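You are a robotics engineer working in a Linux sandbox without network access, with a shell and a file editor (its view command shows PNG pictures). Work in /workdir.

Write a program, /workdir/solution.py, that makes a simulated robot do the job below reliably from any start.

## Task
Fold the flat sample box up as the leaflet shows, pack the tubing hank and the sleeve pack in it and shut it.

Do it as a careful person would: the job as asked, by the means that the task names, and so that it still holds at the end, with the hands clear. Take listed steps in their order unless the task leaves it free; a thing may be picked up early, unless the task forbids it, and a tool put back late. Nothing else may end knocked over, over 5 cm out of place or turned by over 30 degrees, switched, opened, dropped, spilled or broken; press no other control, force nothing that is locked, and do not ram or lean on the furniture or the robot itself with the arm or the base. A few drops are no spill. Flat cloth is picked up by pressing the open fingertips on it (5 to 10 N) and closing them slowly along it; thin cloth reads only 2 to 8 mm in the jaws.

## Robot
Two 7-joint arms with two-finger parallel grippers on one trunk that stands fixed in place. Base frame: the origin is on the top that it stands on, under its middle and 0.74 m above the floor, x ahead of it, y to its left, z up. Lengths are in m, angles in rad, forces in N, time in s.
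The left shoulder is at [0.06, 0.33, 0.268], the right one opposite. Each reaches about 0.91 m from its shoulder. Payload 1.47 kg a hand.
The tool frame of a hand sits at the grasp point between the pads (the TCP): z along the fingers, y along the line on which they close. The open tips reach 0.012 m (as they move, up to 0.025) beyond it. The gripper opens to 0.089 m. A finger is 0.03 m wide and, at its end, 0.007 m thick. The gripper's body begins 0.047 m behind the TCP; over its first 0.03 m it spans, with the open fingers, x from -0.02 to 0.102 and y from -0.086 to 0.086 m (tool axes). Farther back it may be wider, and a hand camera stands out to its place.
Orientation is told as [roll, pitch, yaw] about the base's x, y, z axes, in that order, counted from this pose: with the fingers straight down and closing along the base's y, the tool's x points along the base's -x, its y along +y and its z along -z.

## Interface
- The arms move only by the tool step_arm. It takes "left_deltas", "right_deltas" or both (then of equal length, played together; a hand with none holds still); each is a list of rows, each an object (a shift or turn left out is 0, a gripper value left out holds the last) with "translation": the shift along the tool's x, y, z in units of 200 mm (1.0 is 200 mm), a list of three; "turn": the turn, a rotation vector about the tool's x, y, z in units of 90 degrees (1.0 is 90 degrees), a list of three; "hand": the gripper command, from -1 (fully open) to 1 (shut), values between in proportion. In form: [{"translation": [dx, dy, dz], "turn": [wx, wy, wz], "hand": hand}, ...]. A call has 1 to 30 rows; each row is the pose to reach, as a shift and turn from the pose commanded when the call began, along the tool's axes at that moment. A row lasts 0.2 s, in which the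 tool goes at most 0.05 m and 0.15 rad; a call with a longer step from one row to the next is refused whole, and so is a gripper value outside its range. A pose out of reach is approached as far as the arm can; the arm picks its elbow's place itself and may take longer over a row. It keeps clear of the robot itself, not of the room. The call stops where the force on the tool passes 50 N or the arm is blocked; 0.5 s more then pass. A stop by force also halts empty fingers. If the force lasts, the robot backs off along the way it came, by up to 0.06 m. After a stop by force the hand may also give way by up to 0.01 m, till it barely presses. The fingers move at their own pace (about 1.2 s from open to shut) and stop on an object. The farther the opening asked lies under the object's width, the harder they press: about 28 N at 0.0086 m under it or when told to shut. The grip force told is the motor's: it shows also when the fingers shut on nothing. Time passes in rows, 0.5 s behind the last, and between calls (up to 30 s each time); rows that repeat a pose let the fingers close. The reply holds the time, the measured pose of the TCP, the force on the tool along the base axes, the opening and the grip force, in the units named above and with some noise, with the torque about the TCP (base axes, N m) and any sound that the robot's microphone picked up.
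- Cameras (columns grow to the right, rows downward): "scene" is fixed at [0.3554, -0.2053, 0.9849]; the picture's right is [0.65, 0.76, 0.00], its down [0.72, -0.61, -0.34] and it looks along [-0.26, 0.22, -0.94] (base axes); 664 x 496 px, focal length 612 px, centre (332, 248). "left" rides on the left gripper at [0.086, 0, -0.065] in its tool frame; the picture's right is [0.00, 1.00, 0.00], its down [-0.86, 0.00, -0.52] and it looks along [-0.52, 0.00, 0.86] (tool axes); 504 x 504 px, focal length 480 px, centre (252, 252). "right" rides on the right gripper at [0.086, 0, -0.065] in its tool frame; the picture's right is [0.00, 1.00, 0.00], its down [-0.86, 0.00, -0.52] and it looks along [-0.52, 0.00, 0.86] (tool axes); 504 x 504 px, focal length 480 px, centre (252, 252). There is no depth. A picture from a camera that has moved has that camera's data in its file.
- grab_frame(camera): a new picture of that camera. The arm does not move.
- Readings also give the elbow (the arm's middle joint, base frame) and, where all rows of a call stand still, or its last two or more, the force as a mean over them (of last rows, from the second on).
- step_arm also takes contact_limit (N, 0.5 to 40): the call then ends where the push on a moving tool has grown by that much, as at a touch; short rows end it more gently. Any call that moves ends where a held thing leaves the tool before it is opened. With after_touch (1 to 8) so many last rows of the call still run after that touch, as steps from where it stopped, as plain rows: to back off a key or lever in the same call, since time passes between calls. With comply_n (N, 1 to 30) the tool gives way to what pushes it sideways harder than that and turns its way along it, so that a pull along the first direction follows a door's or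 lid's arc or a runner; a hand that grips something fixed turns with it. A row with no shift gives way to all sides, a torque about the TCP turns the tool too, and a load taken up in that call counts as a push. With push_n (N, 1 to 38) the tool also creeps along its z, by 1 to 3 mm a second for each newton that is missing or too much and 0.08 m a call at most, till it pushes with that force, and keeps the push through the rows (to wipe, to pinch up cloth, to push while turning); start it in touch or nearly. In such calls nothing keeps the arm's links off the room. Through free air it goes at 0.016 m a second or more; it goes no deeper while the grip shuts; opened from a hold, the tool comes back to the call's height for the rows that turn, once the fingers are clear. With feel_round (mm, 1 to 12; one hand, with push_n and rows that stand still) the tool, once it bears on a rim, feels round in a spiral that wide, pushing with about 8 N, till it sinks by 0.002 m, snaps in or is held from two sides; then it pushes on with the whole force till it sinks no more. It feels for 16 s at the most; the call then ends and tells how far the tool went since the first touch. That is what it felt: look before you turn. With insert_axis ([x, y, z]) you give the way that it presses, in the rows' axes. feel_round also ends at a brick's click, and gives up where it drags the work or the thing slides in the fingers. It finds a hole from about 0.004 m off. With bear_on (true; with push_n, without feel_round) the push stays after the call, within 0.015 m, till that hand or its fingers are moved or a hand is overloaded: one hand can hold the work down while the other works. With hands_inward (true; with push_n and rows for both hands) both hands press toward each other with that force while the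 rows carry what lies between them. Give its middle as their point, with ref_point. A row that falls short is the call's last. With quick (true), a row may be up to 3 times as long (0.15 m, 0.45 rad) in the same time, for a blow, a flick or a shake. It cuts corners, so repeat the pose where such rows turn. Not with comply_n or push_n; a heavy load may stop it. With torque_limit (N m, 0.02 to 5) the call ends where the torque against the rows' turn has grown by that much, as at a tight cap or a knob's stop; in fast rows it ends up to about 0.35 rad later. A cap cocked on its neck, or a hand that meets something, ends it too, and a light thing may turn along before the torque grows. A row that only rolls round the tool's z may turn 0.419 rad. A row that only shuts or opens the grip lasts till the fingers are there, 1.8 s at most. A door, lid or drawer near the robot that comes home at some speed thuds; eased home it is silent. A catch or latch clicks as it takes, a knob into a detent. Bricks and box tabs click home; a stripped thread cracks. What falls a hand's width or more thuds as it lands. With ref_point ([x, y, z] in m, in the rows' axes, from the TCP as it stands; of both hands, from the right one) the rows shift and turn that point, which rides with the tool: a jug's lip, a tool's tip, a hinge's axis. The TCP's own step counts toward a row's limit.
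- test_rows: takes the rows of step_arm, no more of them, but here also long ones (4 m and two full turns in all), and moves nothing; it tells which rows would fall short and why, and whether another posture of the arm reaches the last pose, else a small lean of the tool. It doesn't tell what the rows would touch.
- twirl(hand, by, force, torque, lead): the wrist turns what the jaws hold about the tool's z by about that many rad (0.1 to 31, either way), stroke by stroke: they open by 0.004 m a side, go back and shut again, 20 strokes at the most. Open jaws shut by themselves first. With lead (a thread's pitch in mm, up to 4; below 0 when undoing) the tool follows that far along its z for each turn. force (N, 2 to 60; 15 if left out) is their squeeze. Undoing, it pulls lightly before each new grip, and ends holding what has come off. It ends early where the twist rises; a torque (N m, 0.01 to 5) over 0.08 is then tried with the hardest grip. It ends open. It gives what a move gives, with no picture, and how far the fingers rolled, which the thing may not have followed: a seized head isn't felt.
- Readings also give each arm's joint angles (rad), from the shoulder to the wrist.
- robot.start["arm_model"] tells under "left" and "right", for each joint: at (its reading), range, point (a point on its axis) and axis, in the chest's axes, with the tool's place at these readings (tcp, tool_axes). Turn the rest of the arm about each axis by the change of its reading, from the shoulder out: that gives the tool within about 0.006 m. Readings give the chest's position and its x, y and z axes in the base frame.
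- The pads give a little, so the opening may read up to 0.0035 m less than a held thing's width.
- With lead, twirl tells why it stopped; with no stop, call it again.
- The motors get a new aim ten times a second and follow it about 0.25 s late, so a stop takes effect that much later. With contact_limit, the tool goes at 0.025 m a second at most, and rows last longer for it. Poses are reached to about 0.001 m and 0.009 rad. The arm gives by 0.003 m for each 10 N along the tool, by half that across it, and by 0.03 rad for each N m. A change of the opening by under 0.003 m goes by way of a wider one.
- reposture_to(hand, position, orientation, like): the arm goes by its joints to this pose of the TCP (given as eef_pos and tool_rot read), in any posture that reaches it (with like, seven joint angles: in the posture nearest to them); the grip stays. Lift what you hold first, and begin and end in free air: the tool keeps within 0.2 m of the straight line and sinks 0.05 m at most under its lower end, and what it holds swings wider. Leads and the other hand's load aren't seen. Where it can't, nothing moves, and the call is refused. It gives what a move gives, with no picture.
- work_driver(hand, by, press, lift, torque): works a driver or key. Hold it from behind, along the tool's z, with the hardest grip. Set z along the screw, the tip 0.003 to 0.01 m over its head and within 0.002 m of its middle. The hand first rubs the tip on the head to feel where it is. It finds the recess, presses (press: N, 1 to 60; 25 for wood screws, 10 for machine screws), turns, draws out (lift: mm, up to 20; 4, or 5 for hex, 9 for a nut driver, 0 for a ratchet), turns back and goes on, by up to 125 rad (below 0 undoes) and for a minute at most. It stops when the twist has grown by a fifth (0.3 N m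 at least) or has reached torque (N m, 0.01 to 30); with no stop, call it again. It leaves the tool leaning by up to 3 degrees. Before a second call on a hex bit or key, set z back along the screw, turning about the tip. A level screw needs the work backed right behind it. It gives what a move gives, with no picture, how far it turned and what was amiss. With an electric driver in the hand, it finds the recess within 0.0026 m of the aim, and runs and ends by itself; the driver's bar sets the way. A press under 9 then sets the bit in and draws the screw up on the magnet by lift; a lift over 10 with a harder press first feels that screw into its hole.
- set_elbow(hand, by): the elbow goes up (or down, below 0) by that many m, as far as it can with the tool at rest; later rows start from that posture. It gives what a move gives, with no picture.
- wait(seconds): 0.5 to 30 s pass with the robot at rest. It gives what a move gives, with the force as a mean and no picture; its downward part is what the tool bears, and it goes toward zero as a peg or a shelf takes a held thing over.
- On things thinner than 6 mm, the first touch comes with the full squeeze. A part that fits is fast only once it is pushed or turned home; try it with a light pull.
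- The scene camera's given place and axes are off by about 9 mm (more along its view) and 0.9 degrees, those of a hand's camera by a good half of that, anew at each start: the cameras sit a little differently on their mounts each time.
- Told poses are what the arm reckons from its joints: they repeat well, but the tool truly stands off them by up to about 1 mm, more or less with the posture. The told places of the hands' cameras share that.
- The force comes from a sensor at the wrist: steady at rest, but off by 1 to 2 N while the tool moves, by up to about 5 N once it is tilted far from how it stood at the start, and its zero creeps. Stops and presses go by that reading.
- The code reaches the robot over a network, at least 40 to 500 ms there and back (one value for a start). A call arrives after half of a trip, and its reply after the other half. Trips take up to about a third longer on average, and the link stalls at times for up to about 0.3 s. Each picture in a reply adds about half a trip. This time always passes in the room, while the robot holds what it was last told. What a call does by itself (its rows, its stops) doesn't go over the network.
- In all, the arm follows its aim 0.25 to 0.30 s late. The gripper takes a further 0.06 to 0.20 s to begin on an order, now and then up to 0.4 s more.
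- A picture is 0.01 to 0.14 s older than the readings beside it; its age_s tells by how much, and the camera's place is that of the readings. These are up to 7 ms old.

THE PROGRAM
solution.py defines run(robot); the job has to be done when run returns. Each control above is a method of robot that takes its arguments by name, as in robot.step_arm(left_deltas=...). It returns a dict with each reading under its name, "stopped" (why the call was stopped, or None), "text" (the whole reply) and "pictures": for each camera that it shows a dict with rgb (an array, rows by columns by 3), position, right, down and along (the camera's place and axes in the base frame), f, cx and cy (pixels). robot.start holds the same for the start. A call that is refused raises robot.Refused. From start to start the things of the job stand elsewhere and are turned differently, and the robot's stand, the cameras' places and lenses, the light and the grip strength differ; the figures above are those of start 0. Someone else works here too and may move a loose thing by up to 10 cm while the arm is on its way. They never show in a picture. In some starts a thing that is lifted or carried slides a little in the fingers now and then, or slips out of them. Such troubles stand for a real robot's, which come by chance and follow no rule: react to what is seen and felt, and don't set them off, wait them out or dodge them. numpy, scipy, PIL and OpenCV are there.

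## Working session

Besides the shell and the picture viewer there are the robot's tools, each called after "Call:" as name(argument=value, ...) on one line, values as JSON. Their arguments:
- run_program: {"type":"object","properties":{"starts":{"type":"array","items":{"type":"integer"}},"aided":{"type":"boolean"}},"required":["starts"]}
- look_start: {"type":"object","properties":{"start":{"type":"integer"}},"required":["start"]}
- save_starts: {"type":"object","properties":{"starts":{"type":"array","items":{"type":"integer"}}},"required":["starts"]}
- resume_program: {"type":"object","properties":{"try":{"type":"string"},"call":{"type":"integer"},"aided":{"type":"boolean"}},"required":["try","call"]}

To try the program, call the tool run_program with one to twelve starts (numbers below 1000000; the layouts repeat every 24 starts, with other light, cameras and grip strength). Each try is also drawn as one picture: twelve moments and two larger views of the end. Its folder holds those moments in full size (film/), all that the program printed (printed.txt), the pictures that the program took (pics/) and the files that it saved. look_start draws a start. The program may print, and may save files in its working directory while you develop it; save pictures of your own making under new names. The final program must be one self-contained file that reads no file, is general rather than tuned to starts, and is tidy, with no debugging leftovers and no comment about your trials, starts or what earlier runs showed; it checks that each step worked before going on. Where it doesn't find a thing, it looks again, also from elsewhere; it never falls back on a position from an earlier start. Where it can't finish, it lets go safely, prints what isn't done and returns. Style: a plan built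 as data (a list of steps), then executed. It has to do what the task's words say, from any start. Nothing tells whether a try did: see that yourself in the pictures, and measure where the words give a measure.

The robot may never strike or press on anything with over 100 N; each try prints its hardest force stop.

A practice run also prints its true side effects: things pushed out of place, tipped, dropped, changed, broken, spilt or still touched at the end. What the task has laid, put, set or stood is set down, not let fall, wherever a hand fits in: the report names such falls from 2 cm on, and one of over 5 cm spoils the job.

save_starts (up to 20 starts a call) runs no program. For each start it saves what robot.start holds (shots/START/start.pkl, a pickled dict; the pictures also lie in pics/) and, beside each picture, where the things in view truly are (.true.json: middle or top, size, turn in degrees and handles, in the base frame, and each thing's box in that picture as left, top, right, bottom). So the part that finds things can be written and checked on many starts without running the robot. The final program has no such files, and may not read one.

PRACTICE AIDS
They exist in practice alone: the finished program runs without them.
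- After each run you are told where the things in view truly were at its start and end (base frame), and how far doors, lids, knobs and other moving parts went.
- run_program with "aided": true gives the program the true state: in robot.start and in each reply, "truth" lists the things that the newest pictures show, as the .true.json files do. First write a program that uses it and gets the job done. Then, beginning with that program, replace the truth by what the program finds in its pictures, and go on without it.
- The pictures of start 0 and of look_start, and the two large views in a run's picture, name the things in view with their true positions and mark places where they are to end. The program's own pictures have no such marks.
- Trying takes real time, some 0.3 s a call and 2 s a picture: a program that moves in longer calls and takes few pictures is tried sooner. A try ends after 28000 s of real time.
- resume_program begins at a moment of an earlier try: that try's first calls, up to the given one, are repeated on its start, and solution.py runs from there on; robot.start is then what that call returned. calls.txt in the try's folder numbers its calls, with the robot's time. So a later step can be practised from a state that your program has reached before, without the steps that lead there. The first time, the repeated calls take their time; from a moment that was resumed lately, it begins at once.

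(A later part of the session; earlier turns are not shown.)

Call:
run_program(starts=[17,3,1,0,2,4,6,8,18], aided=true)

```text
start 17: the program ran to its end; ended at 1309 s after 634 calls; force stops 0; side effects: none; picture: runs/079_start17/film.png
truly, at the start (base frame, m): flat sample box middle [0.126, 0.09, 0.002], turned -87.0 degrees; tubing hank middle [0.228, 0.33, 0.009], turned -44.0 degrees; flat sample box inside top [0.128, 0.09, 0.003], turned -87.0 degrees; sleeve pack middle [0.039, -0.151, 0.013], turned 166.0 degrees; leaflet middle [0.514, 0.07, 0.133], turned -84.0 degrees; flat sample box lid flap middle [0.362, 0.101, 0.002], turned to 0.0 degrees (shut 90.0, open 0.0); flat sample box right lid wing middle [0.295, 0.007, 0.002], turned to 0.0 degrees (shut 90.0, open 0.0); flat sample box lid middle [0.288, 0.098, 0.002], turned to -0.0 degrees (shut 90.0, open 0.0); flat sample box left lid wing middle [0.286, 0.189, 0.002], turned to 0.0 degrees (shut 90.0, open 0.0); flat sample box back wall middle [0.21, 0.094, 0.002], turned to -0.0 degrees (shut 90.0, open 0.0); flat sample box right back ear middle [0.214, -0.007, 0.002], turned to 0.0 degrees (shut 90.0, open 0.0); flat sample box left back ear middle [0.204, 0.195, 0.002], turned to 0.0 degrees (shut 90.0, open 0.0); flat sample box right side middle [0.131, -0.011, 0.002], turned to 0.0 degrees (shut 90.0, open 0.0); flat sample box left side middle [0.121, 0.191, 0.002], turned to 0.0 degrees (shut 90.0, open 0.0)
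truly, at the end (base frame, m): flat sample box middle [0.204, -0.095, 0.002], turned 0.0 degrees; tubing hank middle [0.185, -0.097, 0.012], turned -11.0 degrees; flat sample box inside top [0.204, -0.093, 0.003], turned 0.0 degrees; sleeve pack middle [0.247, -0.09, 0.016], turned -89.0 degrees; flat sample box lid flap middle [0.204, 0.011, 0.146], turned to 63.6 degrees (shut 90.0, open 0.0); flat sample box right lid wing middle [0.281, 0.0, 0.084], turned to 92.0 degrees (shut 90.0, open 0.0); flat sample box lid middle [0.204, 0.014, 0.079], turned to 51.3 degrees (shut 90.0, open 0.0); flat sample box wall top middle [0.205, -0.156, 0.041], turned to 87.3 degrees (shut 90.0, open 0.0); flat sample box right side middle [0.285, -0.095, 0.021], turned to 92.0 degrees (shut 90.0, open 0.0); flat sample box inner wall middle [0.205, -0.152, 0.022], turned to 91.7 degrees (shut 90.0, open 0.0); flat sample box front wall middle [0.205, -0.159, 0.021], turned to 89.2 degrees (shut 90.0, open 0.0); flat sample box left lid wing middle [0.126, 0.0, 0.083], turned to 86.0 degrees (shut 90.0, open 0.0); flat sample box right back ear middle [0.263, -0.034, 0.02], turned to 89.4 degrees (shut 90.0, open 0.0); flat sample box back wall middle [0.204, -0.014, 0.011], turned to 28.9 degrees (shut 90.0, open 0.0); flat sample box left side middle [0.123, -0.095, 0.021], turned to 90.1 degrees (shut 90.0, open 0.0); flat sample box left back ear middle [0.145, -0.035, 0.021], turned to 91.1 degrees (shut 90.0, open 0.0)
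truly, parts that move: flat sample box lid flap turns from 90 (shut) to 0 (open) degrees: 0 at the start, 0 to 109.4 on the way, 63.6 at the end; flat sample box right lid wing turns from 90 (shut) to 0 (open) degrees: 0 at the start, 0 to 169.4 on the way, 92 at the end; flat sample box lid turns from 90 (shut) to 0 (open) degrees: -0 at the start, -0.1 to 94.9 on the way, 51.3 at the end; flat sample box left lid wing turns from 90 (shut) to 0 (open) degrees: 0 at the start, -0.1 to 171.7 on the way, 86 at the end; flat sample box back wall turns from 90 (shut) to 0 (open) degrees: -0 at the start, -0.2 to 90.7 on the way, 28.9 at the end; flat sample box right back ear turns from 90 (shut) to 0 (open) degrees: 0 at the start, -74.5 to 114.6 on the way, 89.4 at the end; flat sample box left back ear turns from 90 (shut) to 0 (open) degrees: 0 at the start, -75 to 116.3 on the way, 91.1 at the end; flat sample box right side turns from 90 (shut) to 0 (open) degrees: 0 at the start, -0.1 to 159.2 on the way, 92 at the end
roll_in: the inner wall did not go down
shut_lid: the lid caught on something
shut_lid: the box is no longer where it was seen
shut_lid: the lid caught on something
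move_box: the box is no longer where it was seen
shut_lid: the lid caught on something
Stopped, as four attempts did not do it. Not done: shut the lid.

start 3: the program ran to its end; ended at 1036 s after 463 calls; force stops 0; side effects: none; picture: runs/079_start3/film.png
truly, at the start (base frame, m): flat sample box middle [0.197, -0.048, 0.002], turned 94.0 degrees; tubing hank middle [0.203, -0.279, 0.009], turned -18.0 degrees; flat sample box inside top [0.195, -0.048, 0.003], turned 94.0 degrees; sleeve pack middle [0.032, 0.187, 0.013], turned 43.0 degrees; flat sample box right front ear middle [0.276, 0.058, 0.002], turned to -0.0 degrees (shut 90.0, open 0.0); flat sample box inner wall middle [0.326, -0.04, 0.002], turned to 0.0 degrees (shut 90.0, open 0.0); flat sample box wall top middle [0.304, -0.041, 0.002], turned to -0.0 degrees (shut 90.0, open 0.0); flat sample box front wall middle [0.281, -0.043, 0.002], turned to -0.0 degrees (shut 90.0, open 0.0); flat sample box right side middle [0.191, 0.053, 0.002], turned to 0.0 degrees (shut 90.0, open 0.0); flat sample box left front ear middle [0.288, -0.144, 0.002], turned to -0.0 degrees (shut 90.0, open 0.0); flat sample box right back ear middle [0.108, 0.047, 0.002], turned to 0.0 degrees (shut 90.0, open 0.0); flat sample box left side middle [0.203, -0.149, 0.002], turned to 0.0 degrees (shut 90.0, open 0.0); flat sample box back wall middle [0.113, -0.053, 0.002], turned to -0.0 degrees (shut 90.0, open 0.0); flat sample box left back ear middle [0.121, -0.154, 0.002], turned to 0.0 degrees (shut 90.0, open 0.0)
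truly, at the end (base frame, m): flat sample box middle [0.206, -0.06, 0.002], turned 0.0 degrees; flat sample box inside top [0.206, -0.058, 0.003], turned 0.0 degrees; flat sample box wall top middle [0.206, -0.121, 0.041], turned to 87.9 degrees (shut 90.0, open 0.0); flat sample box lid middle [0.206, -0.053, 0.039], turned to 94.3 degrees (shut 90.0, open 0.0); flat sample box right lid wing middle [0.282, -0.055, 0.025], turned to 93.8 degrees (shut 90.0, open 0.0); flat sample box lid flap middle [0.206, -0.113, 0.023], turned to 84.9 degrees (shut 90.0, open 0.0); flat sample box inner wall middle [0.206, -0.117, 0.022], turned to 91.1 degrees (shut 90.0, open 0.0); flat sample box front wall middle [0.206, -0.124, 0.021], turned to 89.2 degrees (shut 90.0, open 0.0); flat sample box right side middle [0.286, -0.06, 0.021], turned to 92.0 degrees (shut 90.0, open 0.0); flat sample box back wall middle [0.205, 0.005, 0.021], turned to 86.8 degrees (shut 90.0, open 0.0); flat sample box left lid wing middle [0.129, -0.055, 0.025], turned to 93.8 degrees (shut 90.0, open 0.0); flat sample box left side middle [0.124, -0.06, 0.021], turned to 90.2 degrees (shut 90.0, open 0.0); yellow probe sleeve middle [0.252, 0.449, 0.007], turned -90.0 degrees
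truly, parts that move: flat sample box right front ear turns from 90 (shut) to 0 (open) degrees: -0 at the start, -72.4 to 144.6 on the way, 89.5 at the end; flat sample box inner wall turns from 90 (shut) to 0 (open) degrees: 0 at the start, -0.4 to 108.6 on the way, 91.1 at the end; flat sample box wall top turns from 90 (shut) to 0 (open) degrees: -0 at the start, -0.4 to 98.6 on the way, 87.9 at the end; flat sample box front wall turns from 90 (shut) to 0 (open) degrees: -0 at the start, -0 to 91.4 on the way, 89.2 at the end; flat sample box right side turns from 90 (shut) to 0 (open) degrees: 0 at the start, -0.1 to 158.5 on the way, 92 at the end; flat sample box left front ear turns from 90 (shut) to 0 (open) degrees: -0 at the start, -74.8 to 146.5 on the way, 89.5 at the end; flat sample box right back ear turns from 90 (shut) to 0 (open) degrees: 0 at the start, -72.3 to 117.1 on the way, 89.4 at the end; flat sample box left side turns from 90 (shut) to 0 (open) degrees: 0 at the start, 0 to 159.3 on the way, 90.2 at the end
fold: the finger slid off the edge
The box is folded, packed and shut.

start 1: the program ran to its end; ended at 1326 s after 535 calls; force stops 0; side effects: none; picture: runs/079_start1/film.png
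truly, at the start (base frame, m): flat sample box middle [0.186, -0.116, 0.002], turned 96.0 degrees; tubing hank middle [0.215, -0.3, 0.009], turned -102.0 degrees; flat sample box inside top [0.184, -0.116, 0.003], turned 96.0 degrees; sleeve pack middle [0.295, 0.16, 0.013], turned -26.0 degrees; flat sample box inner wall middle [0.315, -0.102, 0.002], turned to 0.0 degrees (shut 90.0, open 0.0); flat sample box right front ear middle [0.26, -0.007, 0.002], turned to -0.0 degrees (shut 90.0, open 0.0); flat sample box wall top middle [0.292, -0.105, 0.002], turned to -0.0 degrees (shut 90.0, open 0.0); flat sample box front wall middle [0.27, -0.107, 0.002], turned to -0.0 degrees (shut 90.0, open 0.0); flat sample box right side middle [0.176, -0.015, 0.002], turned to 0.0 degrees (shut 90.0, open 0.0); flat sample box left front ear middle [0.281, -0.207, 0.002], turned to -0.0 degrees (shut 90.0, open 0.0); flat sample box left side middle [0.197, -0.216, 0.002], turned to 0.0 degrees (shut 90.0, open 0.0)
truly, at the end (base frame, m): flat sample box middle [0.2, -0.071, 0.002], turned -2.0 degrees; flat sample box inside top [0.2, -0.07, 0.003], turned -2.0 degrees; flat sample box wall top middle [0.198, -0.132, 0.041], turned to 83.5 degrees (shut 90.0, open 0.0); flat sample box lid middle [0.2, -0.064, 0.04], turned to 94.0 degrees (shut 90.0, open 0.0); flat sample box right lid wing middle [0.276, -0.069, 0.025], turned to 92.6 degrees (shut 90.0, open 0.0); flat sample box right side middle [0.28, -0.074, 0.021], turned to 92.0 degrees (shut 90.0, open 0.0); flat sample box lid flap middle [0.198, -0.124, 0.024], turned to 85.3 degrees (shut 90.0, open 0.0); flat sample box inner wall middle [0.198, -0.129, 0.022], turned to 95.4 degrees (shut 90.0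, open 0.0); flat sample box front wall middle [0.198, -0.136, 0.021], turned to 89.3 degrees (shut 90.0, open 0.0); flat sample box back wall middle [0.202, -0.006, 0.021], turned to 86.8 degrees (shut 90.0, open 0.0); flat sample box left lid wing middle [0.123, -0.064, 0.025], turned to 92.0 degrees (shut 90.0, open 0.0); flat sample box left side middle [0.118, -0.069, 0.021], turned to 90.2 degrees (shut 90.0, open 0.0); yellow probe sleeve middle [0.302, 0.399, 0.007], turned -90.0 degrees; green probe sleeve middle [0.206, 0.406, 0.007], turned -90.0 degrees; red probe sleeve middle [0.254, 0.434, 0.007], turned -90.0 degrees; blue probe sleeve middle [0.35, 0.426, 0.007], turned -90.0 degrees
truly, parts that move: flat sample box inner wall turns from 90 (shut) to 0 (open) degrees: 0 at the start, -0.6 to 108.6 on the way, 95.4 at the end; flat sample box right front ear turns from 90 (shut) to 0 (open) degrees: -0 at the start, -75.5 to 144.9 on the way, 89.5 at the end; flat sample box wall top turns from 90 (shut) to 0 (open) degrees: -0 at the start, -0.5 to 98.5 on the way, 83.5 at the end; flat sample box front wall turns from 90 (shut) to 0 (open) degrees: -0 at the start, -0 to 91.1 on the way, 89.3 at the end; flat sample box right side turns from 90 (shut) to 0 (open) degrees: 0 at the start, -0.1 to 159.5 on the way, 92 at the end; flat sample box left front ear turns from 90 (shut) to 0 (open) degrees: -0 at the start, -74.2 to 147.6 on the way, 89.5 at the end; flat sample box left side turns from 90 (shut) to 0 (open) degrees: 0 at the start, 0 to 159.1 on the way, 90.2 at the end; flat sample box left back ear turns from 90 (shut) to 0 (open) degrees: 0 at the start, -74.2 to 116.3 on the way, 89.3 at the end
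fold: the finger slid off the edge
move_box: the box is no longer where it was seen
shut_lid: the box is no longer where it was seen
The box is folded, packed and shut.

start 0: the program ran to its end; ended at 1117 s after 535 calls; force stops 0; side effects: none; picture: runs/079_start0/film.png
truly, at the start (base frame, m): flat sample box middle [0.168, -0.045, 0.002], turned 58.0 degrees; tubing hank middle [0.191, -0.287, 0.009], turned -128.0 degrees; flat sample box inside top [0.166, -0.044, 0.003], turned 58.0 degrees; sleeve pack middle [0.202, 0.204, 0.013], turned 30.0 degrees; flat sample box right front ear middle [0.293, -0.005, 0.002], turned to -0.0 degrees (shut 90.0, open 0.0); flat sample box right side middle [0.221, 0.041, 0.002], turned to 0.0 degrees (shut 90.0, open 0.0); flat sample box inner wall middle [0.277, -0.114, 0.002], turned to 0.0 degrees (shut 90.0, open 0.0); flat sample box wall top middle [0.258, -0.102, 0.002], turned to -0.0 degrees (shut 90.0, open 0.0); flat sample box front wall middle [0.239, -0.09, 0.002], turned to -0.0 degrees (shut 90.0, open 0.0); flat sample box left front ear middle [0.186, -0.176, 0.002], turned to -0.0 degrees (shut 90.0, open 0.0); flat sample box right back ear middle [0.15, 0.084, 0.002], turned to 0.0 degrees (shut 90.0, open 0.0); flat sample box back wall middle [0.096, -0.001, 0.002], turned to -0.0 degrees (shut 90.0, open 0.0)
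truly, at the end (base frame, m): flat sample box middle [0.205, -0.061, 0.002], turned 0.0 degrees; flat sample box inside top [0.205, -0.059, 0.003], turned 0.0 degrees; flat sample box wall top middle [0.206, -0.122, 0.041], turned to 87.8 degrees (shut 90.0, open 0.0); flat sample box lid middle [0.205, -0.053, 0.04], turned to 93.9 degrees (shut 90.0, open 0.0); flat sample box right lid wing middle [0.282, -0.056, 0.025], turned to 91.0 degrees (shut 90.0, open 0.0); flat sample box lid flap middle [0.206, -0.113, 0.024], turned to 85.3 degrees (shut 90.0, open 0.0); flat sample box inner wall middle [0.206, -0.118, 0.022], turned to 91.1 degrees (shut 90.0, open 0.0); flat sample box right side middle [0.286, -0.06, 0.021], turned to 92.0 degrees (shut 90.0, open 0.0); flat sample box front wall middle [0.206, -0.125, 0.021], turned to 89.2 degrees (shut 90.0, open 0.0); flat sample box back wall middle [0.205, 0.005, 0.021], turned to 86.8 degrees (shut 90.0, open 0.0); flat sample box left lid wing middle [0.128, -0.056, 0.025], turned to 90.3 degrees (shut 90.0, open 0.0); flat sample box left side middle [0.124, -0.061, 0.021], turned to 90.1 degrees (shut 90.0, open 0.0); yellow probe sleeve middle [0.252, 0.449, 0.007], turned -90.0 degrees
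truly, parts that move: flat sample box right front ear turns from 90 (shut) to 0 (open) degrees: -0 at the start, -75.9 to 139.4 on the way, 89.5 at the end; flat sample box right side turns from 90 (shut) to 0 (open) degrees: 0 at the start, 0 to 159.6 on the way, 92 at the end; flat sample box inner wall turns from 90 (shut) to 0 (open) degrees: 0 at the start, 0 to 105.4 on the way, 91.1 at the end; flat sample box wall top turns from 90 (shut) to 0 (open) degrees: -0 at the start, -0.4 to 98.7 on the way, 87.8 at the end; flat sample box front wall turns from 90 (shut) to 0 (open) degrees: -0 at the start, -0 to 91.3 on the way, 89.2 at the end; flat sample box left front ear turns from 90 (shut) to 0 (open) degrees: -0 at the start, -74.7 to 144.5 on the way, 89.5 at the end; flat sample box right back ear turns from 90 (shut) to 0 (open) degrees: 0 at the start, -75.9 to 118.1 on the way, 89.4 at the end; flat sample box back wall turns from 90 (shut) to 0 (open) degrees: -0 at the start, -0.3 to 90.7 on the way, 86.8 at the end
pack: the sleeve pack had to be laid where a hand can take it to the box
shut_lid: the box is no longer where it was seen
The box is folded, packed and shut.

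start 2: the program ran to its end; ended at 1025 s after 501 calls; force stops 0; side effects: none; picture: runs/079_start2/film.png
truly, at the start (base frame, m): flat sample box middle [0.204, -0.06, 0.002], turned 64.0 degrees; tubing hank middle [0.226, -0.322, 0.009], turned 129.0 degrees; flat sample box inside top [0.203, -0.06, 0.003], turned 64.0 degrees; sleeve pack middle [0.001, 0.148, 0.013], turned 129.0 degrees; flat sample box inner wall middle [0.321, -0.117, 0.002], turned to 0.0 degrees (shut 90.0, open 0.0); flat sample box wall top middle [0.3, -0.107, 0.002], turned to -0.0 degrees (shut 90.0, open 0.0); flat sample box front wall middle [0.28, -0.097, 0.002], turned to -0.0 degrees (shut 90.0, open 0.0); flat sample box right side middle [0.249, 0.031, 0.002], turned to 0.0 degrees (shut 90.0, open 0.0); flat sample box right back ear middle [0.174, 0.067, 0.002], turned to 0.0 degrees (shut 90.0, open 0.0); flat sample box left front ear middle [0.237, -0.188, 0.002], turned to -0.0 degrees (shut 90.0, open 0.0)
truly, at the end (base frame, m): flat sample box middle [0.198, -0.06, 0.002], turned -2.0 degrees; flat sample box inside top [0.198, -0.059, 0.003], turned -2.0 degrees; flat sample box wall top middle [0.196, -0.121, 0.04], turned to 91.4 degrees (shut 90.0, open 0.0); flat sample box lid middle [0.198, -0.053, 0.04], turned to 94.1 degrees (shut 90.0, open 0.0); flat sample box right lid wing middle [0.274, -0.058, 0.025], turned to 91.4 degrees (shut 90.0, open 0.0); flat sample box right side middle [0.278, -0.063, 0.021], turned to 92.0 degrees (shut 90.0, open 0.0); flat sample box lid flap middle [0.196, -0.113, 0.023], turned to 85.2 degrees (shut 90.0, open 0.0); flat sample box front wall middle [0.196, -0.125, 0.021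], turned to 89.2 degrees (shut 90.0, open 0.0); flat sample box inner wall middle [0.196, -0.118, 0.021], turned to 87.6 degrees (shut 90.0, open 0.0); flat sample box back wall middle [0.2, 0.005, 0.021], turned to 86.8 degrees (shut 90.0, open 0.0); flat sample box left lid wing middle [0.122, -0.053, 0.025], turned to 93.2 degrees (shut 90.0, open 0.0); flat sample box left side middle [0.116, -0.058, 0.021], turned to 90.4 degrees (shut 90.0, open 0.0); yellow probe sleeve middle [0.252, 0.449, 0.007], turned -90.0 degrees
truly, parts that move: flat sample box inner wall turns from 90 (shut) to 0 (open) degrees: 0 at the start, -1.3 to 108.7 on the way, 87.6 at the end; flat sample box wall top turns from 90 (shut) to 0 (open) degrees: -0 at the start, -1.5 to 99.1 on the way, 91.4 at the end; flat sample box front wall turns from 90 (shut) to 0 (open) degrees: -0 at the start, -0 to 90.9 on the way, 89.2 at the end; flat sample box right side turns from 90 (shut) to 0 (open) degrees: 0 at the start, 0 to 160 on the way, 92 at the end; flat sample box right back ear turns from 90 (shut) to 0 (open) degrees: 0 at the start, -76.9 to 116.8 on the way, 89.4 at the end; flat sample box left front ear turns from 90 (shut) to 0 (open) degrees: -0 at the start, -75.4 to 141.7 on the way, 89.5 at the end; flat sample box right lid wing turns from 90 (shut) to 0 (open) degrees: 0 at the start, 0 to 168 on the way, 91.4 at the end; flat sample box left side turns from 90 (shut) to 0 (open) degrees: 0 at the start, 0 to 159.4 on the way, 90.4 at the end
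fold: the finger slid off the edge
roll_in: the inner wall did not go down
The box is folded, packed and shut.

start 4: the program ran to its end; ended at 1237 s after 566 calls; force stops 0; side effects: none; picture: runs/079_start4/film.png
truly, at the start (base frame, m): flat sample box middle [0.165, -0.039, 0.002], turned 110.0 degrees; tubing hank middle [0.261, -0.258, 0.009], turned 168.0 degrees; flat sample box inside top [0.164, -0.04, 0.003], turned 110.0 degrees; sleeve pack middle [0.207, 0.204, 0.013], turned -92.0 degrees; flat sample box inner wall middle [0.286, 0.006, 0.002], turned to 0.0 degrees (shut 90.0, open 0.0); flat sample box wall top middle [0.265, -0.002, 0.002], turned to -0.0 degrees (shut 90.0, open 0.0); flat sample box front wall middle [0.244, -0.01, 0.002], turned to -0.0 degrees (shut 90.0, open 0.0); flat sample box right front ear middle [0.21, 0.085, 0.002], turned to -0.0 degrees (shut 90.0, open 0.0); flat sample box left front ear middle [0.28, -0.104, 0.002], turned to -0.0 degrees (shut 90.0, open 0.0); flat sample box left side middle [0.2, -0.134, 0.002], turned to 0.0 degrees (shut 90.0, open 0.0); flat sample box right side middle [0.13, 0.056, 0.002], turned to 0.0 degrees (shut 90.0, open 0.0); flat sample box left back ear middle [0.122, -0.162, 0.002], turned to 0.0 degrees (shut 90.0, open 0.0)
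truly, at the end (base frame, m): flat sample box middle [0.195, -0.178, 0.002], turned -1.0 degrees; tubing hank middle [0.17, -0.181, 0.012], turned -116.0 degrees; flat sample box inside top [0.195, -0.176, 0.003], turned -1.0 degrees; sleeve pack middle [0.242, -0.177, 0.016], turned 91.0 degrees; flat sample box lid flap middle [0.197, -0.044, 0.134], turned to 59.8 degrees (shut 90.0, open 0.0); flat sample box right lid wing middle [0.272, -0.068, 0.075], turned to 93.7 degrees (shut 90.0, open 0.0); flat sample box lid middle [0.196, -0.055, 0.067], turned to 53.4 degrees (shut 90.0, open 0.0); flat sample box right back ear middle [0.254, -0.118, 0.02], turned to 89.6 degrees (shut 90.0, open 0.0); flat sample box left lid wing middle [0.12, -0.067, 0.075], turned to 93.6 degrees (shut 90.0, open 0.0); flat sample box right side middle [0.276, -0.179, 0.021], turned to 92.0 degrees (shut 90.0, open 0.0); flat sample box wall top middle [0.194, -0.239, 0.041], turned to 87.2 degrees (shut 90.0, open 0.0); flat sample box back wall middle [0.196, -0.095, 0.007], turned to 15.7 degrees (shut 90.0, open 0.0); flat sample box inner wall middle [0.194, -0.235, 0.022], turned to 91.7 degrees (shut 90.0, open 0.0); flat sample box left back ear middle [0.136, -0.116, 0.021], turned to 89.4 degrees (shut 90.0, open 0.0); flat sample box front wall middle [0.194, -0.242, 0.021], turned to 89.2 degrees (shut 90.0, open 0.0); flat sample box left side middle [0.113, -0.177, 0.021], turned to 88.7 degrees (shut 90.0, open 0.0)
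truly, parts that move: flat sample box inner wall turns from 90 (shut) to 0 (open) degrees: 0 at the start, -1.2 to 107.9 on the way, 91.7 at the end; flat sample box wall top turns from 90 (shut) to 0 (open) degrees: -0 at the start, -0 to 99 on the way, 87.2 at the end; flat sample box front wall turns from 90 (shut) to 0 (open) degrees: -0 at the start, -0 to 90.9 on the way, 89.2 at the end; flat sample box right front ear turns from 90 (shut) to 0 (open) degrees: -0 at the start, -76.9 to 135.7 on the way, 89.5 at the end; flat sample box left front ear turns from 90 (shut) to 0 (open) degrees: -0 at the start, -72.2 to 127.7 on the way, 89.5 at the end; flat sample box left side turns from 90 (shut) to 0 (open) degrees: 0 at the start, 0 to 158.4 on the way, 88.7 at the end; flat sample box right side turns from 90 (shut) to 0 (open) degrees: 0 at the start, 0 to 159.9 on the way, 92 at the end; flat sample box left back ear turns from 90 (shut) to 0 (open) degrees: 0 at the start, -72.2 to 125.5 on the way, 89.4 at the end
fold: the finger slid off the edge
roll_in: the inner wall did not go down
pack: the fingers did not get the sleeve pack
shut_lid: the lid caught on something
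shut_lid: the box is no longer where it was seen
shut_lid: the lid caught on something
Stopped, as four attempts did not do it. Not done: shut the lid.

start 6: the program ran to its end; ended at 973 s after 480 calls; force stops 0; side effects: none; picture: runs/079_start6/film.png
truly, at the start (base frame, m): flat sample box middle [0.165, -0.048, 0.002], turned 106.0 degrees; tubing hank middle [0.252, -0.227, 0.009], turned 100.0 degrees; flat sample box inside top [0.164, -0.049, 0.003], turned 106.0 degrees; sleeve pack middle [0.113, 0.159, 0.013], turned -71.0 degrees; flat sample box inner wall middle [0.29, -0.013, 0.002], turned to 0.0 degrees (shut 90.0, open 0.0); flat sample box wall top middle [0.268, -0.019, 0.002], turned to -0.0 degrees (shut 90.0, open 0.0); flat sample box right front ear middle [0.219, 0.072, 0.002], turned to -0.0 degrees (shut 90.0, open 0.0); flat sample box front wall middle [0.246, -0.025, 0.002], turned to -0.0 degrees (shut 90.0, open 0.0); flat sample box left front ear middle [0.275, -0.122, 0.002], turned to -0.0 degrees (shut 90.0, open 0.0); flat sample box right side middle [0.138, 0.049, 0.002], turned to 0.0 degrees (shut 90.0, open 0.0)
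truly, at the end (base frame, m): flat sample box middle [0.208, -0.06, 0.002], turned 0.0 degrees; flat sample box inside top [0.208, -0.058, 0.003], turned 0.0 degrees; flat sample box wall top middle [0.208, -0.121, 0.041], turned to 89.0 degrees (shut 90.0, open 0.0); flat sample box lid middle [0.208, -0.053, 0.039], turned to 94.7 degrees (shut 90.0, open 0.0); flat sample box right lid wing middle [0.284, -0.055, 0.024], turned to 92.0 degrees (shut 90.0, open 0.0); flat sample box lid flap middle [0.208, -0.113, 0.022], turned to 84.6 degrees (shut 90.0, open 0.0); flat sample box inner wall middle [0.208, -0.117, 0.021], turned to 89.9 degrees (shut 90.0, open 0.0); flat sample box front wall middle [0.208, -0.124, 0.021], turned to 89.2 degrees (shut 90.0, open 0.0); flat sample box right side middle [0.289, -0.06, 0.021], turned to 92.0 degrees (shut 90.0, open 0.0); flat sample box back wall middle [0.208, 0.005, 0.021], turned to 86.9 degrees (shut 90.0, open 0.0); flat sample box left lid wing middle [0.132, -0.055, 0.024], turned to 93.0 degrees (shut 90.0, open 0.0); flat sample box left side middle [0.126, -0.06, 0.021], turned to 90.6 degrees (shut 90.0, open 0.0); yellow probe sleeve middle [0.252, 0.449, 0.007], turned -90.0 degrees
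truly, parts that move: flat sample box inner wall turns from 90 (shut) to 0 (open) degrees: 0 at the start, -0.6 to 107.4 on the way, 89.9 at the end; flat sample box wall top turns from 90 (shut) to 0 (open) degrees: -0 at the start, -1 to 99.1 on the way, 89 at the end; flat sample box right front ear turns from 90 (shut) to 0 (open) degrees: -0 at the start, -74.8 to 143.4 on the way, 89.5 at the end; flat sample box front wall turns from 90 (shut) to 0 (open) degrees: -0 at the start, -0 to 91.2 on the way, 89.2 at the end; flat sample box left front ear turns from 90 (shut) to 0 (open) degrees: -0 at the start, -74.6 to 147 on the way, 89.5 at the end; flat sample box right side turns from 90 (shut) to 0 (open) degrees: 0 at the start, -0.1 to 159.3 on the way, 92 at the end; flat sample box left side turns from 90 (shut) to 0 (open) degrees: 0 at the start, 0 to 159.2 on the way, 90.6 at the end; flat sample box left back ear turns from 90 (shut) to 0 (open) degrees: 0 at the start, -74.5 to 113.9 on the way, 89.3 at the end
fold: the finger slid off the edge
roll_in: the inner wall did not go down
The box is folded, packed and shut.

start 8: the program ran to its end; ended at 1076 s after 530 calls; force stops 0; side effects: none; picture: runs/079_start8/film.png
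truly, at the start (base frame, m): flat sample box middle [0.216, -0.059, 0.002], turned 74.0 degrees; tubing hank middle [0.186, -0.371, 0.009], turned 162.0 degrees; flat sample box inside top [0.214, -0.059, 0.003], turned 74.0 degrees; sleeve pack middle [0.223, 0.15, 0.013], turned -159.0 degrees; flat sample box right front ear middle [0.325, 0.014, 0.002], turned to -0.0 degrees (shut 90.0, open 0.0); flat sample box inner wall middle [0.34, -0.095, 0.002], turned to 0.0 degrees (shut 90.0, open 0.0); flat sample box wall top middle [0.318, -0.089, 0.002], turned to -0.0 degrees (shut 90.0, open 0.0); flat sample box front wall middle [0.296, -0.082, 0.002], turned to -0.0 degrees (shut 90.0, open 0.0); flat sample box right side middle [0.244, 0.038, 0.002], turned to 0.0 degrees (shut 90.0, open 0.0); flat sample box left front ear middle [0.27, -0.18, 0.002], turned to -0.0 degrees (shut 90.0, open 0.0); flat sample box right back ear middle [0.164, 0.061, 0.002], turned to 0.0 degrees (shut 90.0, open 0.0); flat sample box left side middle [0.188, -0.156, 0.002], turned to 0.0 degrees (shut 90.0, open 0.0); flat sample box back wall middle [0.135, -0.036, 0.002], turned to -0.0 degrees (shut 90.0, open 0.0)
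truly, at the end (base frame, m): flat sample box middle [0.209, -0.058, 0.002], turned 0.0 degrees; tubing hank middle [0.181, -0.055, 0.012], turned -110.0 degrees; flat sample box inside top [0.209, -0.057, 0.003], turned 0.0 degrees; sleeve pack middle [0.255, 0.305, 0.013], turned -90.0 degrees; flat sample box lid flap middle [0.208, 0.124, 0.117], turned to 57.8 degrees (shut 90.0, open 0.0); flat sample box right lid wing middle [0.285, 0.075, 0.075], turned to 92.9 degrees (shut 90.0, open 0.0); flat sample box lid middle [0.208, 0.082, 0.063], turned to 6.4 degrees (shut 90.0, open 0.0); flat sample box wall top middle [0.21, -0.119, 0.041], turned to 87.8 degrees (shut 90.0, open 0.0); flat sample box left lid wing middle [0.132, 0.074, 0.075], turned to 93.6 degrees (shut 90.0, open 0.0); flat sample box inner wall middle [0.21, -0.116, 0.022], turned to 91.1 degrees (shut 90.0, open 0.0); flat sample box front wall middle [0.21, -0.123, 0.021], turned to 89.2 degrees (shut 90.0, open 0.0); flat sample box right side middle [0.29, -0.058, 0.021], turned to 91.8 degrees (shut 90.0, open 0.0); flat sample box right back ear middle [0.268, 0.003, 0.02], turned to 89.2 degrees (shut 90.0, open 0.0); flat sample box back wall middle [0.209, 0.022, 0.013], turned to 35.0 degrees (shut 90.0, open 0.0); flat sample box left side middle [0.128, -0.059, 0.021], turned to 90.2 degrees (shut 90.0, open 0.0); flat sample box left back ear middle [0.15, 0.002, 0.021], turned to 89.1 degrees (shut 90.0, open 0.0)
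truly, parts that move: flat sample box right front ear turns from 90 (shut) to 0 (open) degrees: -0 at the start, -76.7 to 146.6 on the way, 89.5 at the end; flat sample box inner wall turns from 90 (shut) to 0 (open) degrees: 0 at the start, -0.4 to 108.7 on the way, 91.1 at the end; flat sample box wall top turns from 90 (shut) to 0 (open) degrees: -0 at the start, -0.6 to 98.9 on the way, 87.8 at the end; flat sample box front wall turns from 90 (shut) to 0 (open) degrees: -0 at the start, -0 to 91.4 on the way, 89.2 at the end; flat sample box right side turns from 90 (shut) to 0 (open) degrees: 0 at the start, 0 to 159.9 on the way, 91.8 at the end; flat sample box left front ear turns from 90 (shut) to 0 (open) degrees: -0 at the start, -73.7 to 147.3 on the way, 89.5 at the end; flat sample box right back ear turns from 90 (shut) to 0 (open) degrees: 0 at the start, -76.6 to 113.7 on the way, 89.2 at the end; flat sample box left side turns from 90 (shut) to 0 (open) degrees: 0 at the start, 0 to 158.9 on the way, 90.2 at the end
fold: the finger slid off the edge
roll_in: the inner wall did not go down
pack: the sleeve pack had to be laid where a hand can take it to the box
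pack: the sleeve pack had to be laid where a hand can take it to the box
pack: the sleeve pack had to be laid where a hand can take it to the box
pack: the sleeve pack had to be laid where a hand can take it to the box
Stopped, as four attempts did not do it. Not done: pack the sleeve pack; shut the lid.

start 18: the program ran to its end; ended at 1231 s after 578 calls; force stops 0; side effects: none; picture: runs/079_start18/film.png
truly, at the start (base frame, m): flat sample box middle [0.15, 0.052, 0.002], turned -95.0 degrees; tubing hank middle [0.245, 0.287, 0.009], turned 144.0 degrees; flat sample box inside top [0.151, 0.052, 0.003], turned -95.0 degrees; sleeve pack middle [0.313, -0.115, 0.013], turned -118.0 degrees; flat sample box right lid wing middle [0.305, -0.055, 0.002], turned to 0.0 degrees (shut 90.0, open 0.0); flat sample box lid flap middle [0.385, 0.029, 0.002], turned to 0.0 degrees (shut 90.0, open 0.0); leaflet middle [0.509, 0.149, 0.133], turned -85.0 degrees; flat sample box lid middle [0.311, 0.036, 0.002], turned to -0.0 degrees (shut 90.0, open 0.0); flat sample box right back ear middle [0.223, -0.056, 0.002], turned to 0.0 degrees (shut 90.0, open 0.0); flat sample box back wall middle [0.233, 0.044, 0.002], turned to -0.0 degrees (shut 90.0, open 0.0); flat sample box left lid wing middle [0.322, 0.127, 0.002], turned to 0.0 degrees (shut 90.0, open 0.0); flat sample box right side middle [0.14, -0.049, 0.002], turned to 0.0 degrees (shut 90.0, open 0.0); flat sample box left back ear middle [0.242, 0.144, 0.002], turned to 0.0 degrees (shut 90.0, open 0.0)
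truly, at the end (base frame, m): flat sample box middle [0.207, -0.06, 0.002], turned 1.0 degrees; flat sample box inside top [0.207, -0.058, 0.003], turned 1.0 degrees; flat sample box wall top middle [0.208, -0.121, 0.041], turned to 89.1 degrees (shut 90.0, open 0.0); flat sample box lid middle [0.207, -0.052, 0.039], turned to 94.5 degrees (shut 90.0, open 0.0); flat sample box right lid wing middle [0.284, -0.054, 0.025], turned to 92.5 degrees (shut 90.0, open 0.0); flat sample box lid flap middle [0.208, -0.112, 0.023], turned to 84.8 degrees (shut 90.0, open 0.0); flat sample box inner wall middle [0.208, -0.117, 0.021], turned to 89.8 degrees (shut 90.0, open 0.0); flat sample box front wall middle [0.208, -0.124, 0.021], turned to 89.2 degrees (shut 90.0, open 0.0); flat sample box right side middle [0.288, -0.059, 0.021], turned to 92.0 degrees (shut 90.0, open 0.0); flat sample box back wall middle [0.207, 0.006, 0.021], turned to 86.9 degrees (shut 90.0, open 0.0); leaflet middle [0.509, 0.149, 0.133], turned -85.0 degrees; flat sample box left lid wing middle [0.131, -0.055, 0.025], turned to 93.5 degrees (shut 90.0, open 0.0); flat sample box left side middle [0.126, -0.06, 0.021], turned to 90.2 degrees (shut 90.0, open 0.0)
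truly, parts that move: flat sample box right lid wing turns from 90 (shut) to 0 (open) degrees: 0 at the start, -0.1 to 169.4 on the way, 92.5 at the end; flat sample box lid flap turns from 90 (shut) to 0 (open) degrees: 0 at the start, 0 to 113.5 on the way, 84.8 at the end; flat sample box lid turns from 90 (shut) to 0 (open) degrees: -0 at the start, -0.2 to 94.5 on the way, 94.5 at the end; flat sample box right back ear turns from 90 (shut) to 0 (open) degrees: 0 at the start, -74.3 to 113.6 on the way, 89.4 at the end; flat sample box back wall turns from 90 (shut) to 0 (open) degrees: -0 at the start, -0.2 to 90.7 on the way, 86.9 at the end; flat sample box left lid wing turns from 90 (shut) to 0 (open) degrees: 0 at the start, 0 to 171.2 on the way, 93.5 at the end; flat sample box right side turns from 90 (shut) to 0 (open) degrees: 0 at the start, -0.1 to 159.1 on the way, 92 at the end; flat sample box left back ear turns from 90 (shut) to 0 (open) degrees: 0 at the start, -75 to 116.1 on the way, 89.3 at the end
roll_in: the inner wall did not go down
roll_in: the inner wall did not go down
roll_in: the tabs did not click home
The box is folded, packed and shut.
```

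```bash
cd /workdir && bash dev/sum.sh 079
```

```text
/079_start0 |su |puasslpa#22 |mobo#46 (-28,25,-12) |mobo#62 (-4,6,-2) |forisi#79 RBE-43RFE-43RS95 |folesi#108 LBE-42LFE-42LS95 |foea#138 RBE89RFE89RS92(1,4,1) |foea#158 LBE90LFE89LS92 |mobo#178 |fofrwa#193 FW52LS89WT37 |roin#219 FW89IW90WT89 |mobo#246 |folewi#261 LW94 |fofl#288 FLAP59 |foriwi#313 RW92 |lili#341 BW21 |rabawa#360 BW37 |patuha#378 |paslpa#404 #423 NOTE pack the sleeve pack had to be laid where a hand can take it to the box |paslpa#429 |shli#455 #481 NOTE not seen 0.47 BW51LID46(-11,10,-0) |mobo#484 #499 NOTE not seen 0.52 |shli#502 #505 NOTE shut_lid the box is no longer where it was seen #511 NOTE not seen 0.57 |shli#514 BW87FLAP85LW90LID94(-2,-2,-0) | refused 0 END ['1093s'] een
The box is folded, packed and shut.
/079_start1 |su |puasslpa#22 |mobo#46 (-12,6,1) |mobo#63 (-4,2,0) |forisi#79 RBE-43RFE-43RS95 |folesi#108 LBE-42LFE-42LS95 |foea#138 RBE90RFE90RS92 |foea#158 LBE90LFE90LS92 |mobo#179 |fofrwa#194 #211 NOTE fold the finger slid off the edge |fofrwa#217 FW52WT39 |roin#244 FW89IW95WT84 |mobo#271 |folewi#286 LW96 |fofl#313 FLAP60 |foriwi#339 RW94 |lili#367 BW18LID6 |rabawa#387 BW35 |patuha#404 |paslpa#430 |shli#456 BW52LID50(-10,11,0) |mobo#483 #486 NOTE move_box the box is no longer where it was seen |mobo#492 |shli#506 #509 NOTE shut_lid the box is no longer where it was seen (-2,1,-0) |shli#515 BW87FLAP85LW92LID94(-8,-10,-2) | refused 0 END ['1301s'] een
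The box is folded, packed and shut.
079_start17 |su |puasslpa#22 |mobo#46 (-5,3,-6) |mobo#61 (-4,-1,-2) |mobo#78 (-9,-1,-7) |mobo#99 (-3,1,-10) |mobo#117 (-3,2,-7) |mobo#136 (-1,2,-2) |forisi#152 RBE-42RFE-42RS95 |folesi#183 LBE-43LFE-43LS95 |foea#212 RBE90RFE90RS92 |foea#232 LBE90LFE90LS92 |mobo#252 |fofrwa#267 FW52WT38 |roin#293 #306 NOTE roll_in the inner wall did not go down IW22WT54 |roin#312 FW89IW87WT92 |mobo#339 |folewi#354 LW94 |fofl#383 FLAP56 |foriwi#409 RW92(-0,-2,0) |lili#437 BW20 |rabawa#456 BW37 |patuha#473 |paslpa#499 |shli#525 #541 NOTE shut_lid the lid caught on something BW51FLAP61LID44(-6,-31,0) |mobo#548 IW90WT88 |shli#563 #566 NOTE shut_lid the box is no longer where it was seen |shli#572 #585 NOTE shut_lid the lid caught on something BW29FLAP64LW86LID52(-2,-78,10) |mobo#591 #594 NOTE move_box the box is no longer where it was seen LS89(-1,7,0) |mobo#600 |shli#614 #627 NOTE shut_lid the lid caught on something (-4,-37,0) #633 NOTE STOPPED shut the lid four attempts did not do it | refused 0 END ['1285s'] did not do it. Not done: shut the lid.
079_start18 |su |puasslpa#22 |mobo#46 (3,2,7) |mobo#63 (1,-0,4) |mobo#80 (0,-0,3) |mobo#100 (4,-7,8) |mobo#121 (1,-2,2) |forisi#137 RBE-42RFE-42RS95 |folesi#166 LBE-43LFE-43LS95 |foea#195 RBE90RFE89RS92(1,2,2) |foea#215 LBE89LFE89LS92 |mobo#235 |fofrwa#250 FW52LS89WT38 |roin#277 #290 NOTE roll_in the inner wall did not go down IW21WT54 |roin#296 #315 NOTE roll_in the inner wall did not go down FW89IW104WT71(1,-3,0) |roin#321 #332 NOTE roll_in the tabs did not click home FW52IW58WT56(0,-2,0) |roin#338 FW89IW88WT91 |mobo#365 |folewi#380 LW94 |fofl#410 FLAP58 |foriwi#437 RW93 |lili#465 BW20LID4 |rabawa#484 BW36 |patuha#502 |paslpa#528 |shli#554 BW87FLAP85LID94(-2,-2,1) | refused 0 END ['1209s'] ome
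The box is folded, packed and shut.
/079_start2 |su (0,2,-0) |puasslpa#22 (0,2,0) |mobo#46 (-10,6,-4) |mobo#66 (-2,2,-1) |forisi#82 RBE-44RFE-44RS96 |folesi#111 LBE-43LFE-43LS95 |foea#140 RBE90RFE90RS92 |foea#160 LBE90LFE90LS92 |mobo#181 |fofrwa#196 #214 NOTE fold the finger slid off the edge |fofrwa#220 FW52WT37 |roin#247 #260 NOTE roll_in the inner wall did not go down IW22WT55 |roin#266 FW89IW86WT93 |mobo#293 |folewi#308 LW94 |fofl#335 FLAP58 |foriwi#362 RW92 |lili#389 BW16LID7(-0,2,0) |rabawa#408 BW34 |patuha#425 |paslpa#451 (-0,2,0) |shli#477 BW87FLAP85LID94(-10,1,-2) | refused 0 END ['1002s'] own
The box is folded, packed and shut.
/079_start3 |su |puasslpa#22 |mobo#46 (-5,5,0) |forisi#62 RBE-41RFE-41RS95 |folesi#91 LBE-43LFE-43LS95 |foea#120 RBE90RFE89RS92(1,2,0) |foea#140 LBE90LFE90LS92(-2,2,0) |mobo#160 |fofrwa#175 #192 NOTE fold the finger slid off the edge |fofrwa#198 FW52WT38 |roin#226 FW89IW90WT89 |mobo#253 |folewi#268 LW95 |fofl#296 FLAP59 |foriwi#321 RW94 |lili#349 BW19LID3 |rabawa#370 BW36 |patuha#387 |paslpa#413 |shli#439 BW87FLAP85LID94 | refused 0 END ['1014s'] dge
The box is folded, packed and shut.
/079_start4 |su |puasslpa#22 |mobo#46 (-2,7,2) |forisi#64 RBE-44RFE-44RS96 |folesi#93 LBE-41LFE-41LS95 |foea#122 RBE90RFE89RS92(1,3,1) |foea#142 LBE89LFE86LS92(-2,5,-2) |mobo#162 (0,4,0) |fofrwa#177 #194 NOTE fold the finger slid off the edge FW8WT4 |fofrwa#200 FW52WT38 |roin#220 #232 NOTE roll_in the inner wall did not go down IW19WT54 |roin#238 FW89IW89LFE90WT90 |mobo#264 |folewi#279 LW94 |fofl#306 FLAP58 |foriwi#332 RW94 |lili#360 BW20LID4 |rabawa#379 BW36 |patuha#396 |paslpa#422 #432 NOTE pack the fingers did not get the sleeve pack |paslpa#438 |shli#464 #480 NOTE shut_lid the lid caught on something BW51LID45(-6,-37,0) |mobo#487 |shli#502 #505 NOTE shut_lid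 the box is no longer where it was seen |shli#511 #524 NOTE shut_lid the lid caught on something BW22FLAP64LBE86LW88LID52(-5,-88,6) |mobo#530 IW92LS89WT87 |shli#545 BW16FLAP60LBE89LW94(-13,-118,-1) #565 NOTE STOPPED shut the lid four attempts did not do it | refused 0 END ['1213s'] did not do it. Not done: shut the lid.
/079_start6 |su |puasslpa#22 |mobo#46 (-3,8,1) |forisi#62 RBE-43RFE-43RS95 |folesi#92 LBE-42LFE-42LS95 |foea#121 RBE90RFE89RS92(2,1,-0) |foea#141 LBE90LFE90LS92 |mobo#161 |fofrwa#176 #194 NOTE fold the finger slid off the edge |fofrwa#200 FW52WT38 |roin#226 #238 NOTE roll_in the inner wall did not go down IW20WT55 |roin#244 FW89IW88WT91 |mobo#270 |folewi#285 LW94 |fofl#312 FLAP59 |foriwi#338 RW92 |lili#366 BW20 |rabawa#386 BW37 |patuha#403 |paslpa#429 |shli#455 BW87FLAP85LID95(-2,-1,0) | refused 0 END ['949s'] own
The box is folded, packed and shut.
/079_start8 |su |puasslpa#22 |mobo#46 (-6,2,-2) |forisi#62 RBE-44RFE-44RS96(0,-2,-0) |folesi#90 LBE-42LFE-42LS95 |foea#120 RBE90RFE90RS92 |foea#140 LBE89LFE89LS92 |mobo#160 |fofrwa#175 #191 NOTE fold the finger slid off the edge |fofrwa#197 FW52LS89WT38 |roin#224 #236 NOTE roll_in the inner wall did not go down IW22WT54 |roin#242 FW89IW90WT89 |mobo#268 |folewi#283 LW94 |fofl#311 FLAP58 |foriwi#338 RW93 |lili#366 BW18LID6 |rabawa#385 BW35 |patuha#403 |paslpa#429 #448 NOTE pack the sleeve pack had to be laid where a hand can take it to the box |paslpa#454 #473 NOTE pack the sleeve pack had to be laid where a hand can take it to the box |paslpa#479 #498 NOTE pack the sleeve pack had to be laid where a hand can take it to the box |paslpa#504 #523 NOTE pack the sleeve pack had to be laid where a hand can take it to the box #529 NOTE STOPPED pack the sleeve pack four attempts did not do it | refused 0 END ['1054s']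 ne: pack the sleeve pack; shut the lid.
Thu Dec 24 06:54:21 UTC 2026
```

```bash
cd /workdir; for d in runs/079_*; do echo $d; grep "ACT roll_in" -A16 $d/log.txt | awk '/ACT/{if(n++)exit} 1' | grep -E "\| r \[-?[0-9.]+ -(5|6)[0-9]" | head -3 | cut -c1-110; done; for d in runs/078_start{10,5,7,13,22}; do echo $d; grep "ACT roll_in" -A16 $d/log.txt | awk '/ACT/{if(n++)exit} 1' | grep -E "\| r \[-?[0-9.]+ -(5|6)[0-9]" | sed -n 2,3p | cut -c1-110; done
```

```text
runs/079_start0
#230 459s | r [-9.1 -58.6 39.9] e[0.9 0.1 1. ] F[-2.2 -1.8 0.9] g28.8
#231 463s | r [-8.2 -50.7 17.7] e[1.8 0.8 3.7] F[-0.6 -2.4 7.4] g30.1
#232 466s | r [-8.1 -50.8 4.7] e[1.9 1.7 2.7] F[0.4 -1.5 4.8] g30.4
runs/079_start1
#255 606s | r [-9.6 -59.8 39.7] e[0.4 -1.1 0.8] F[0.4 -2.4 0.9] g28.3
#256 610s | r [-8.4 -50.9 16. ] e[1.6 0.6 2. ] F[0.1 1.6 4.1] g29.2
#257 613s | r [-9. -51.3 3.4] e[1. 1.2 1.4] F[-1.1 2.7 4.7] g29.2
runs/079_start17
#304 594s | r [-9.9 -59.8 39.9] e[0.1 -1.1 1. ] F[0.8 -2.8 1.9] g29.2
#305 598s | r [-8.4 -52.5 20.2] e[1.6 -1. 6.2] F[-3.6 -4. 14.9] g34.0
#306 600s | r [-8.3 -52.7 21.1] e[1.7 -1.2 7.1] F[0.2 -0.1 1.3] g88.8
runs/079_start18
#288 591s | r [-10.2 -59.9 40. ] e[-0.2 -1.2 1.2] F[-0.6 -2.8 0.5] g28.8
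#289 595s | r [-9.5 -52.3 21.1] e[0.5 -0.8 7.1] F[-4.8 -4.7 15.6] g33.8
#290 597s | r [-9.5 -52. 21.4] e[0.5 -0.5 7.4] F[-0.2 -0.5 0.9] g88.9
runs/079_start2
#258 507s | r [-10.2 -59.7 39.1] e[-0.2 -1.1 0.3] F[-1. -3.4 1.4] g29.3
#259 510s | r [-9.5 -51.2 21.4] e[0.5 0.3 7.4] F[-7.8 -3.2 20.4] g34.3
#260 514s | r [-9.6 -51.4 22.5] e[0.4 0.1 8.5] F[-0.1 -0.2 1.3] g88.8
runs/079_start3
#237 514s | r [-9.8 -58.6 39.9] e[0.2 0.1 1. ] F[-0.2 -2.9 1.4] g28.8
#238 518s | r [-8.9 -51.2 17.1] e[1.1 0.3 3.1] F[0.3 -1.3 6. ] g30.5
#239 521s | r [-9.1 -51.3 3.9] e[0.9 1.2 1.9] F[0.3 -0.7 3.9] g30.5
runs/079_start4
#230 472s | r [-9.8 -59.1 39.7] e[0.2 -0.4 0.8] F[0.2 -2.2 2.7] g29.5
#231 476s | r [-8.8 -51.9 20.6] e[1.2 -0.4 6.6] F[-5.4 -3.9 18. ] g35.3
#232 478s | r [-9.4 -52.2 21.4] e[0.6 -0.7 7.4] F[-0. -0.3 1.3] g88.9
runs/079_start6
#236 459s | r [-10.3 -59.8 38.8] e[-0.3 -1.1 -0.1] F[-0.3 -2.4 0.9] g29.2
#237 463s | r [-9.5 -50.9 20.5] e[0.5 0.6 6.5] F[-5.6 -1.3 18.7] g36.4
#238 466s | r [-9.2 -50.9 21.9] e[0.8 0.6 7.9] F[0.1 -0.3 0.9] g88.9
runs/079_start8
#234 492s | r [-9.9 -59.4 40. ] e[0.1 -0.7 1.1] F[-0.2 -3.2 1.5] g28.8
#235 496s | r [-8.7 -52.4 20.5] e[1.3 -0.9 6.5] F[-5. -4.5 16.5] g34.4
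#236 499s | r [-8.1 -52.2 21.2] e[1.9 -0.7 7.2] F[0.1 -0.3 1.2] g88.8
runs/078_start10
#290 586s | r [-9.5 -50.9 20.3] e[0.5 0.6 6.3] F[-5.9 -0.3 16.3] g35.7
#291 589s | r [-9.3 -50.1 7.4] e[0.7 2.4 5.4] F[-3.3 2.9 13.7] g42.4
runs/078_start5
#251 531s | r [-8.8 -51.6 17.5] e[1.2 -0.1 3.5] F[0.3 -3.7 7.2] g30.0
#252 533s | r [-9.7 -50.9 11.1] e[0.3 1.6 9.1] F[0.4 1.3 0. ] g33.5 stopped in row 6 (right hand): the held th
runs/078_start7
#229 428s | r [-9.1 -51.3 16.4] e[0.9 0.2 2.4] F[0.3 -2.5 6.3] g30.0
#230 431s | r [-9.6 -51.3 3.5] e[0.4 1.2 1.5] F[0.5 -1. 4.2] g30.5
runs/078_start13
#244 520s | r [-9. -51.8 17. ] e[1. -0.3 3. ] F[0.4 -4. 6.4] g30.4
#245 523s | r [-9.2 -51.9 3.7] e[0.8 0.6 1.7] F[0.4 -1.3 4. ] g30.7
runs/078_start22
#270 560s | r [-9. -51.3 17.2] e[1. 0.2 3.2] F[0. -1.5 6.6] g30.1
#271 563s | r [-9.4 -51.5 4.5] e[0.6 1. 2.5] F[0.9 -0.1 3.1] g30.4
```

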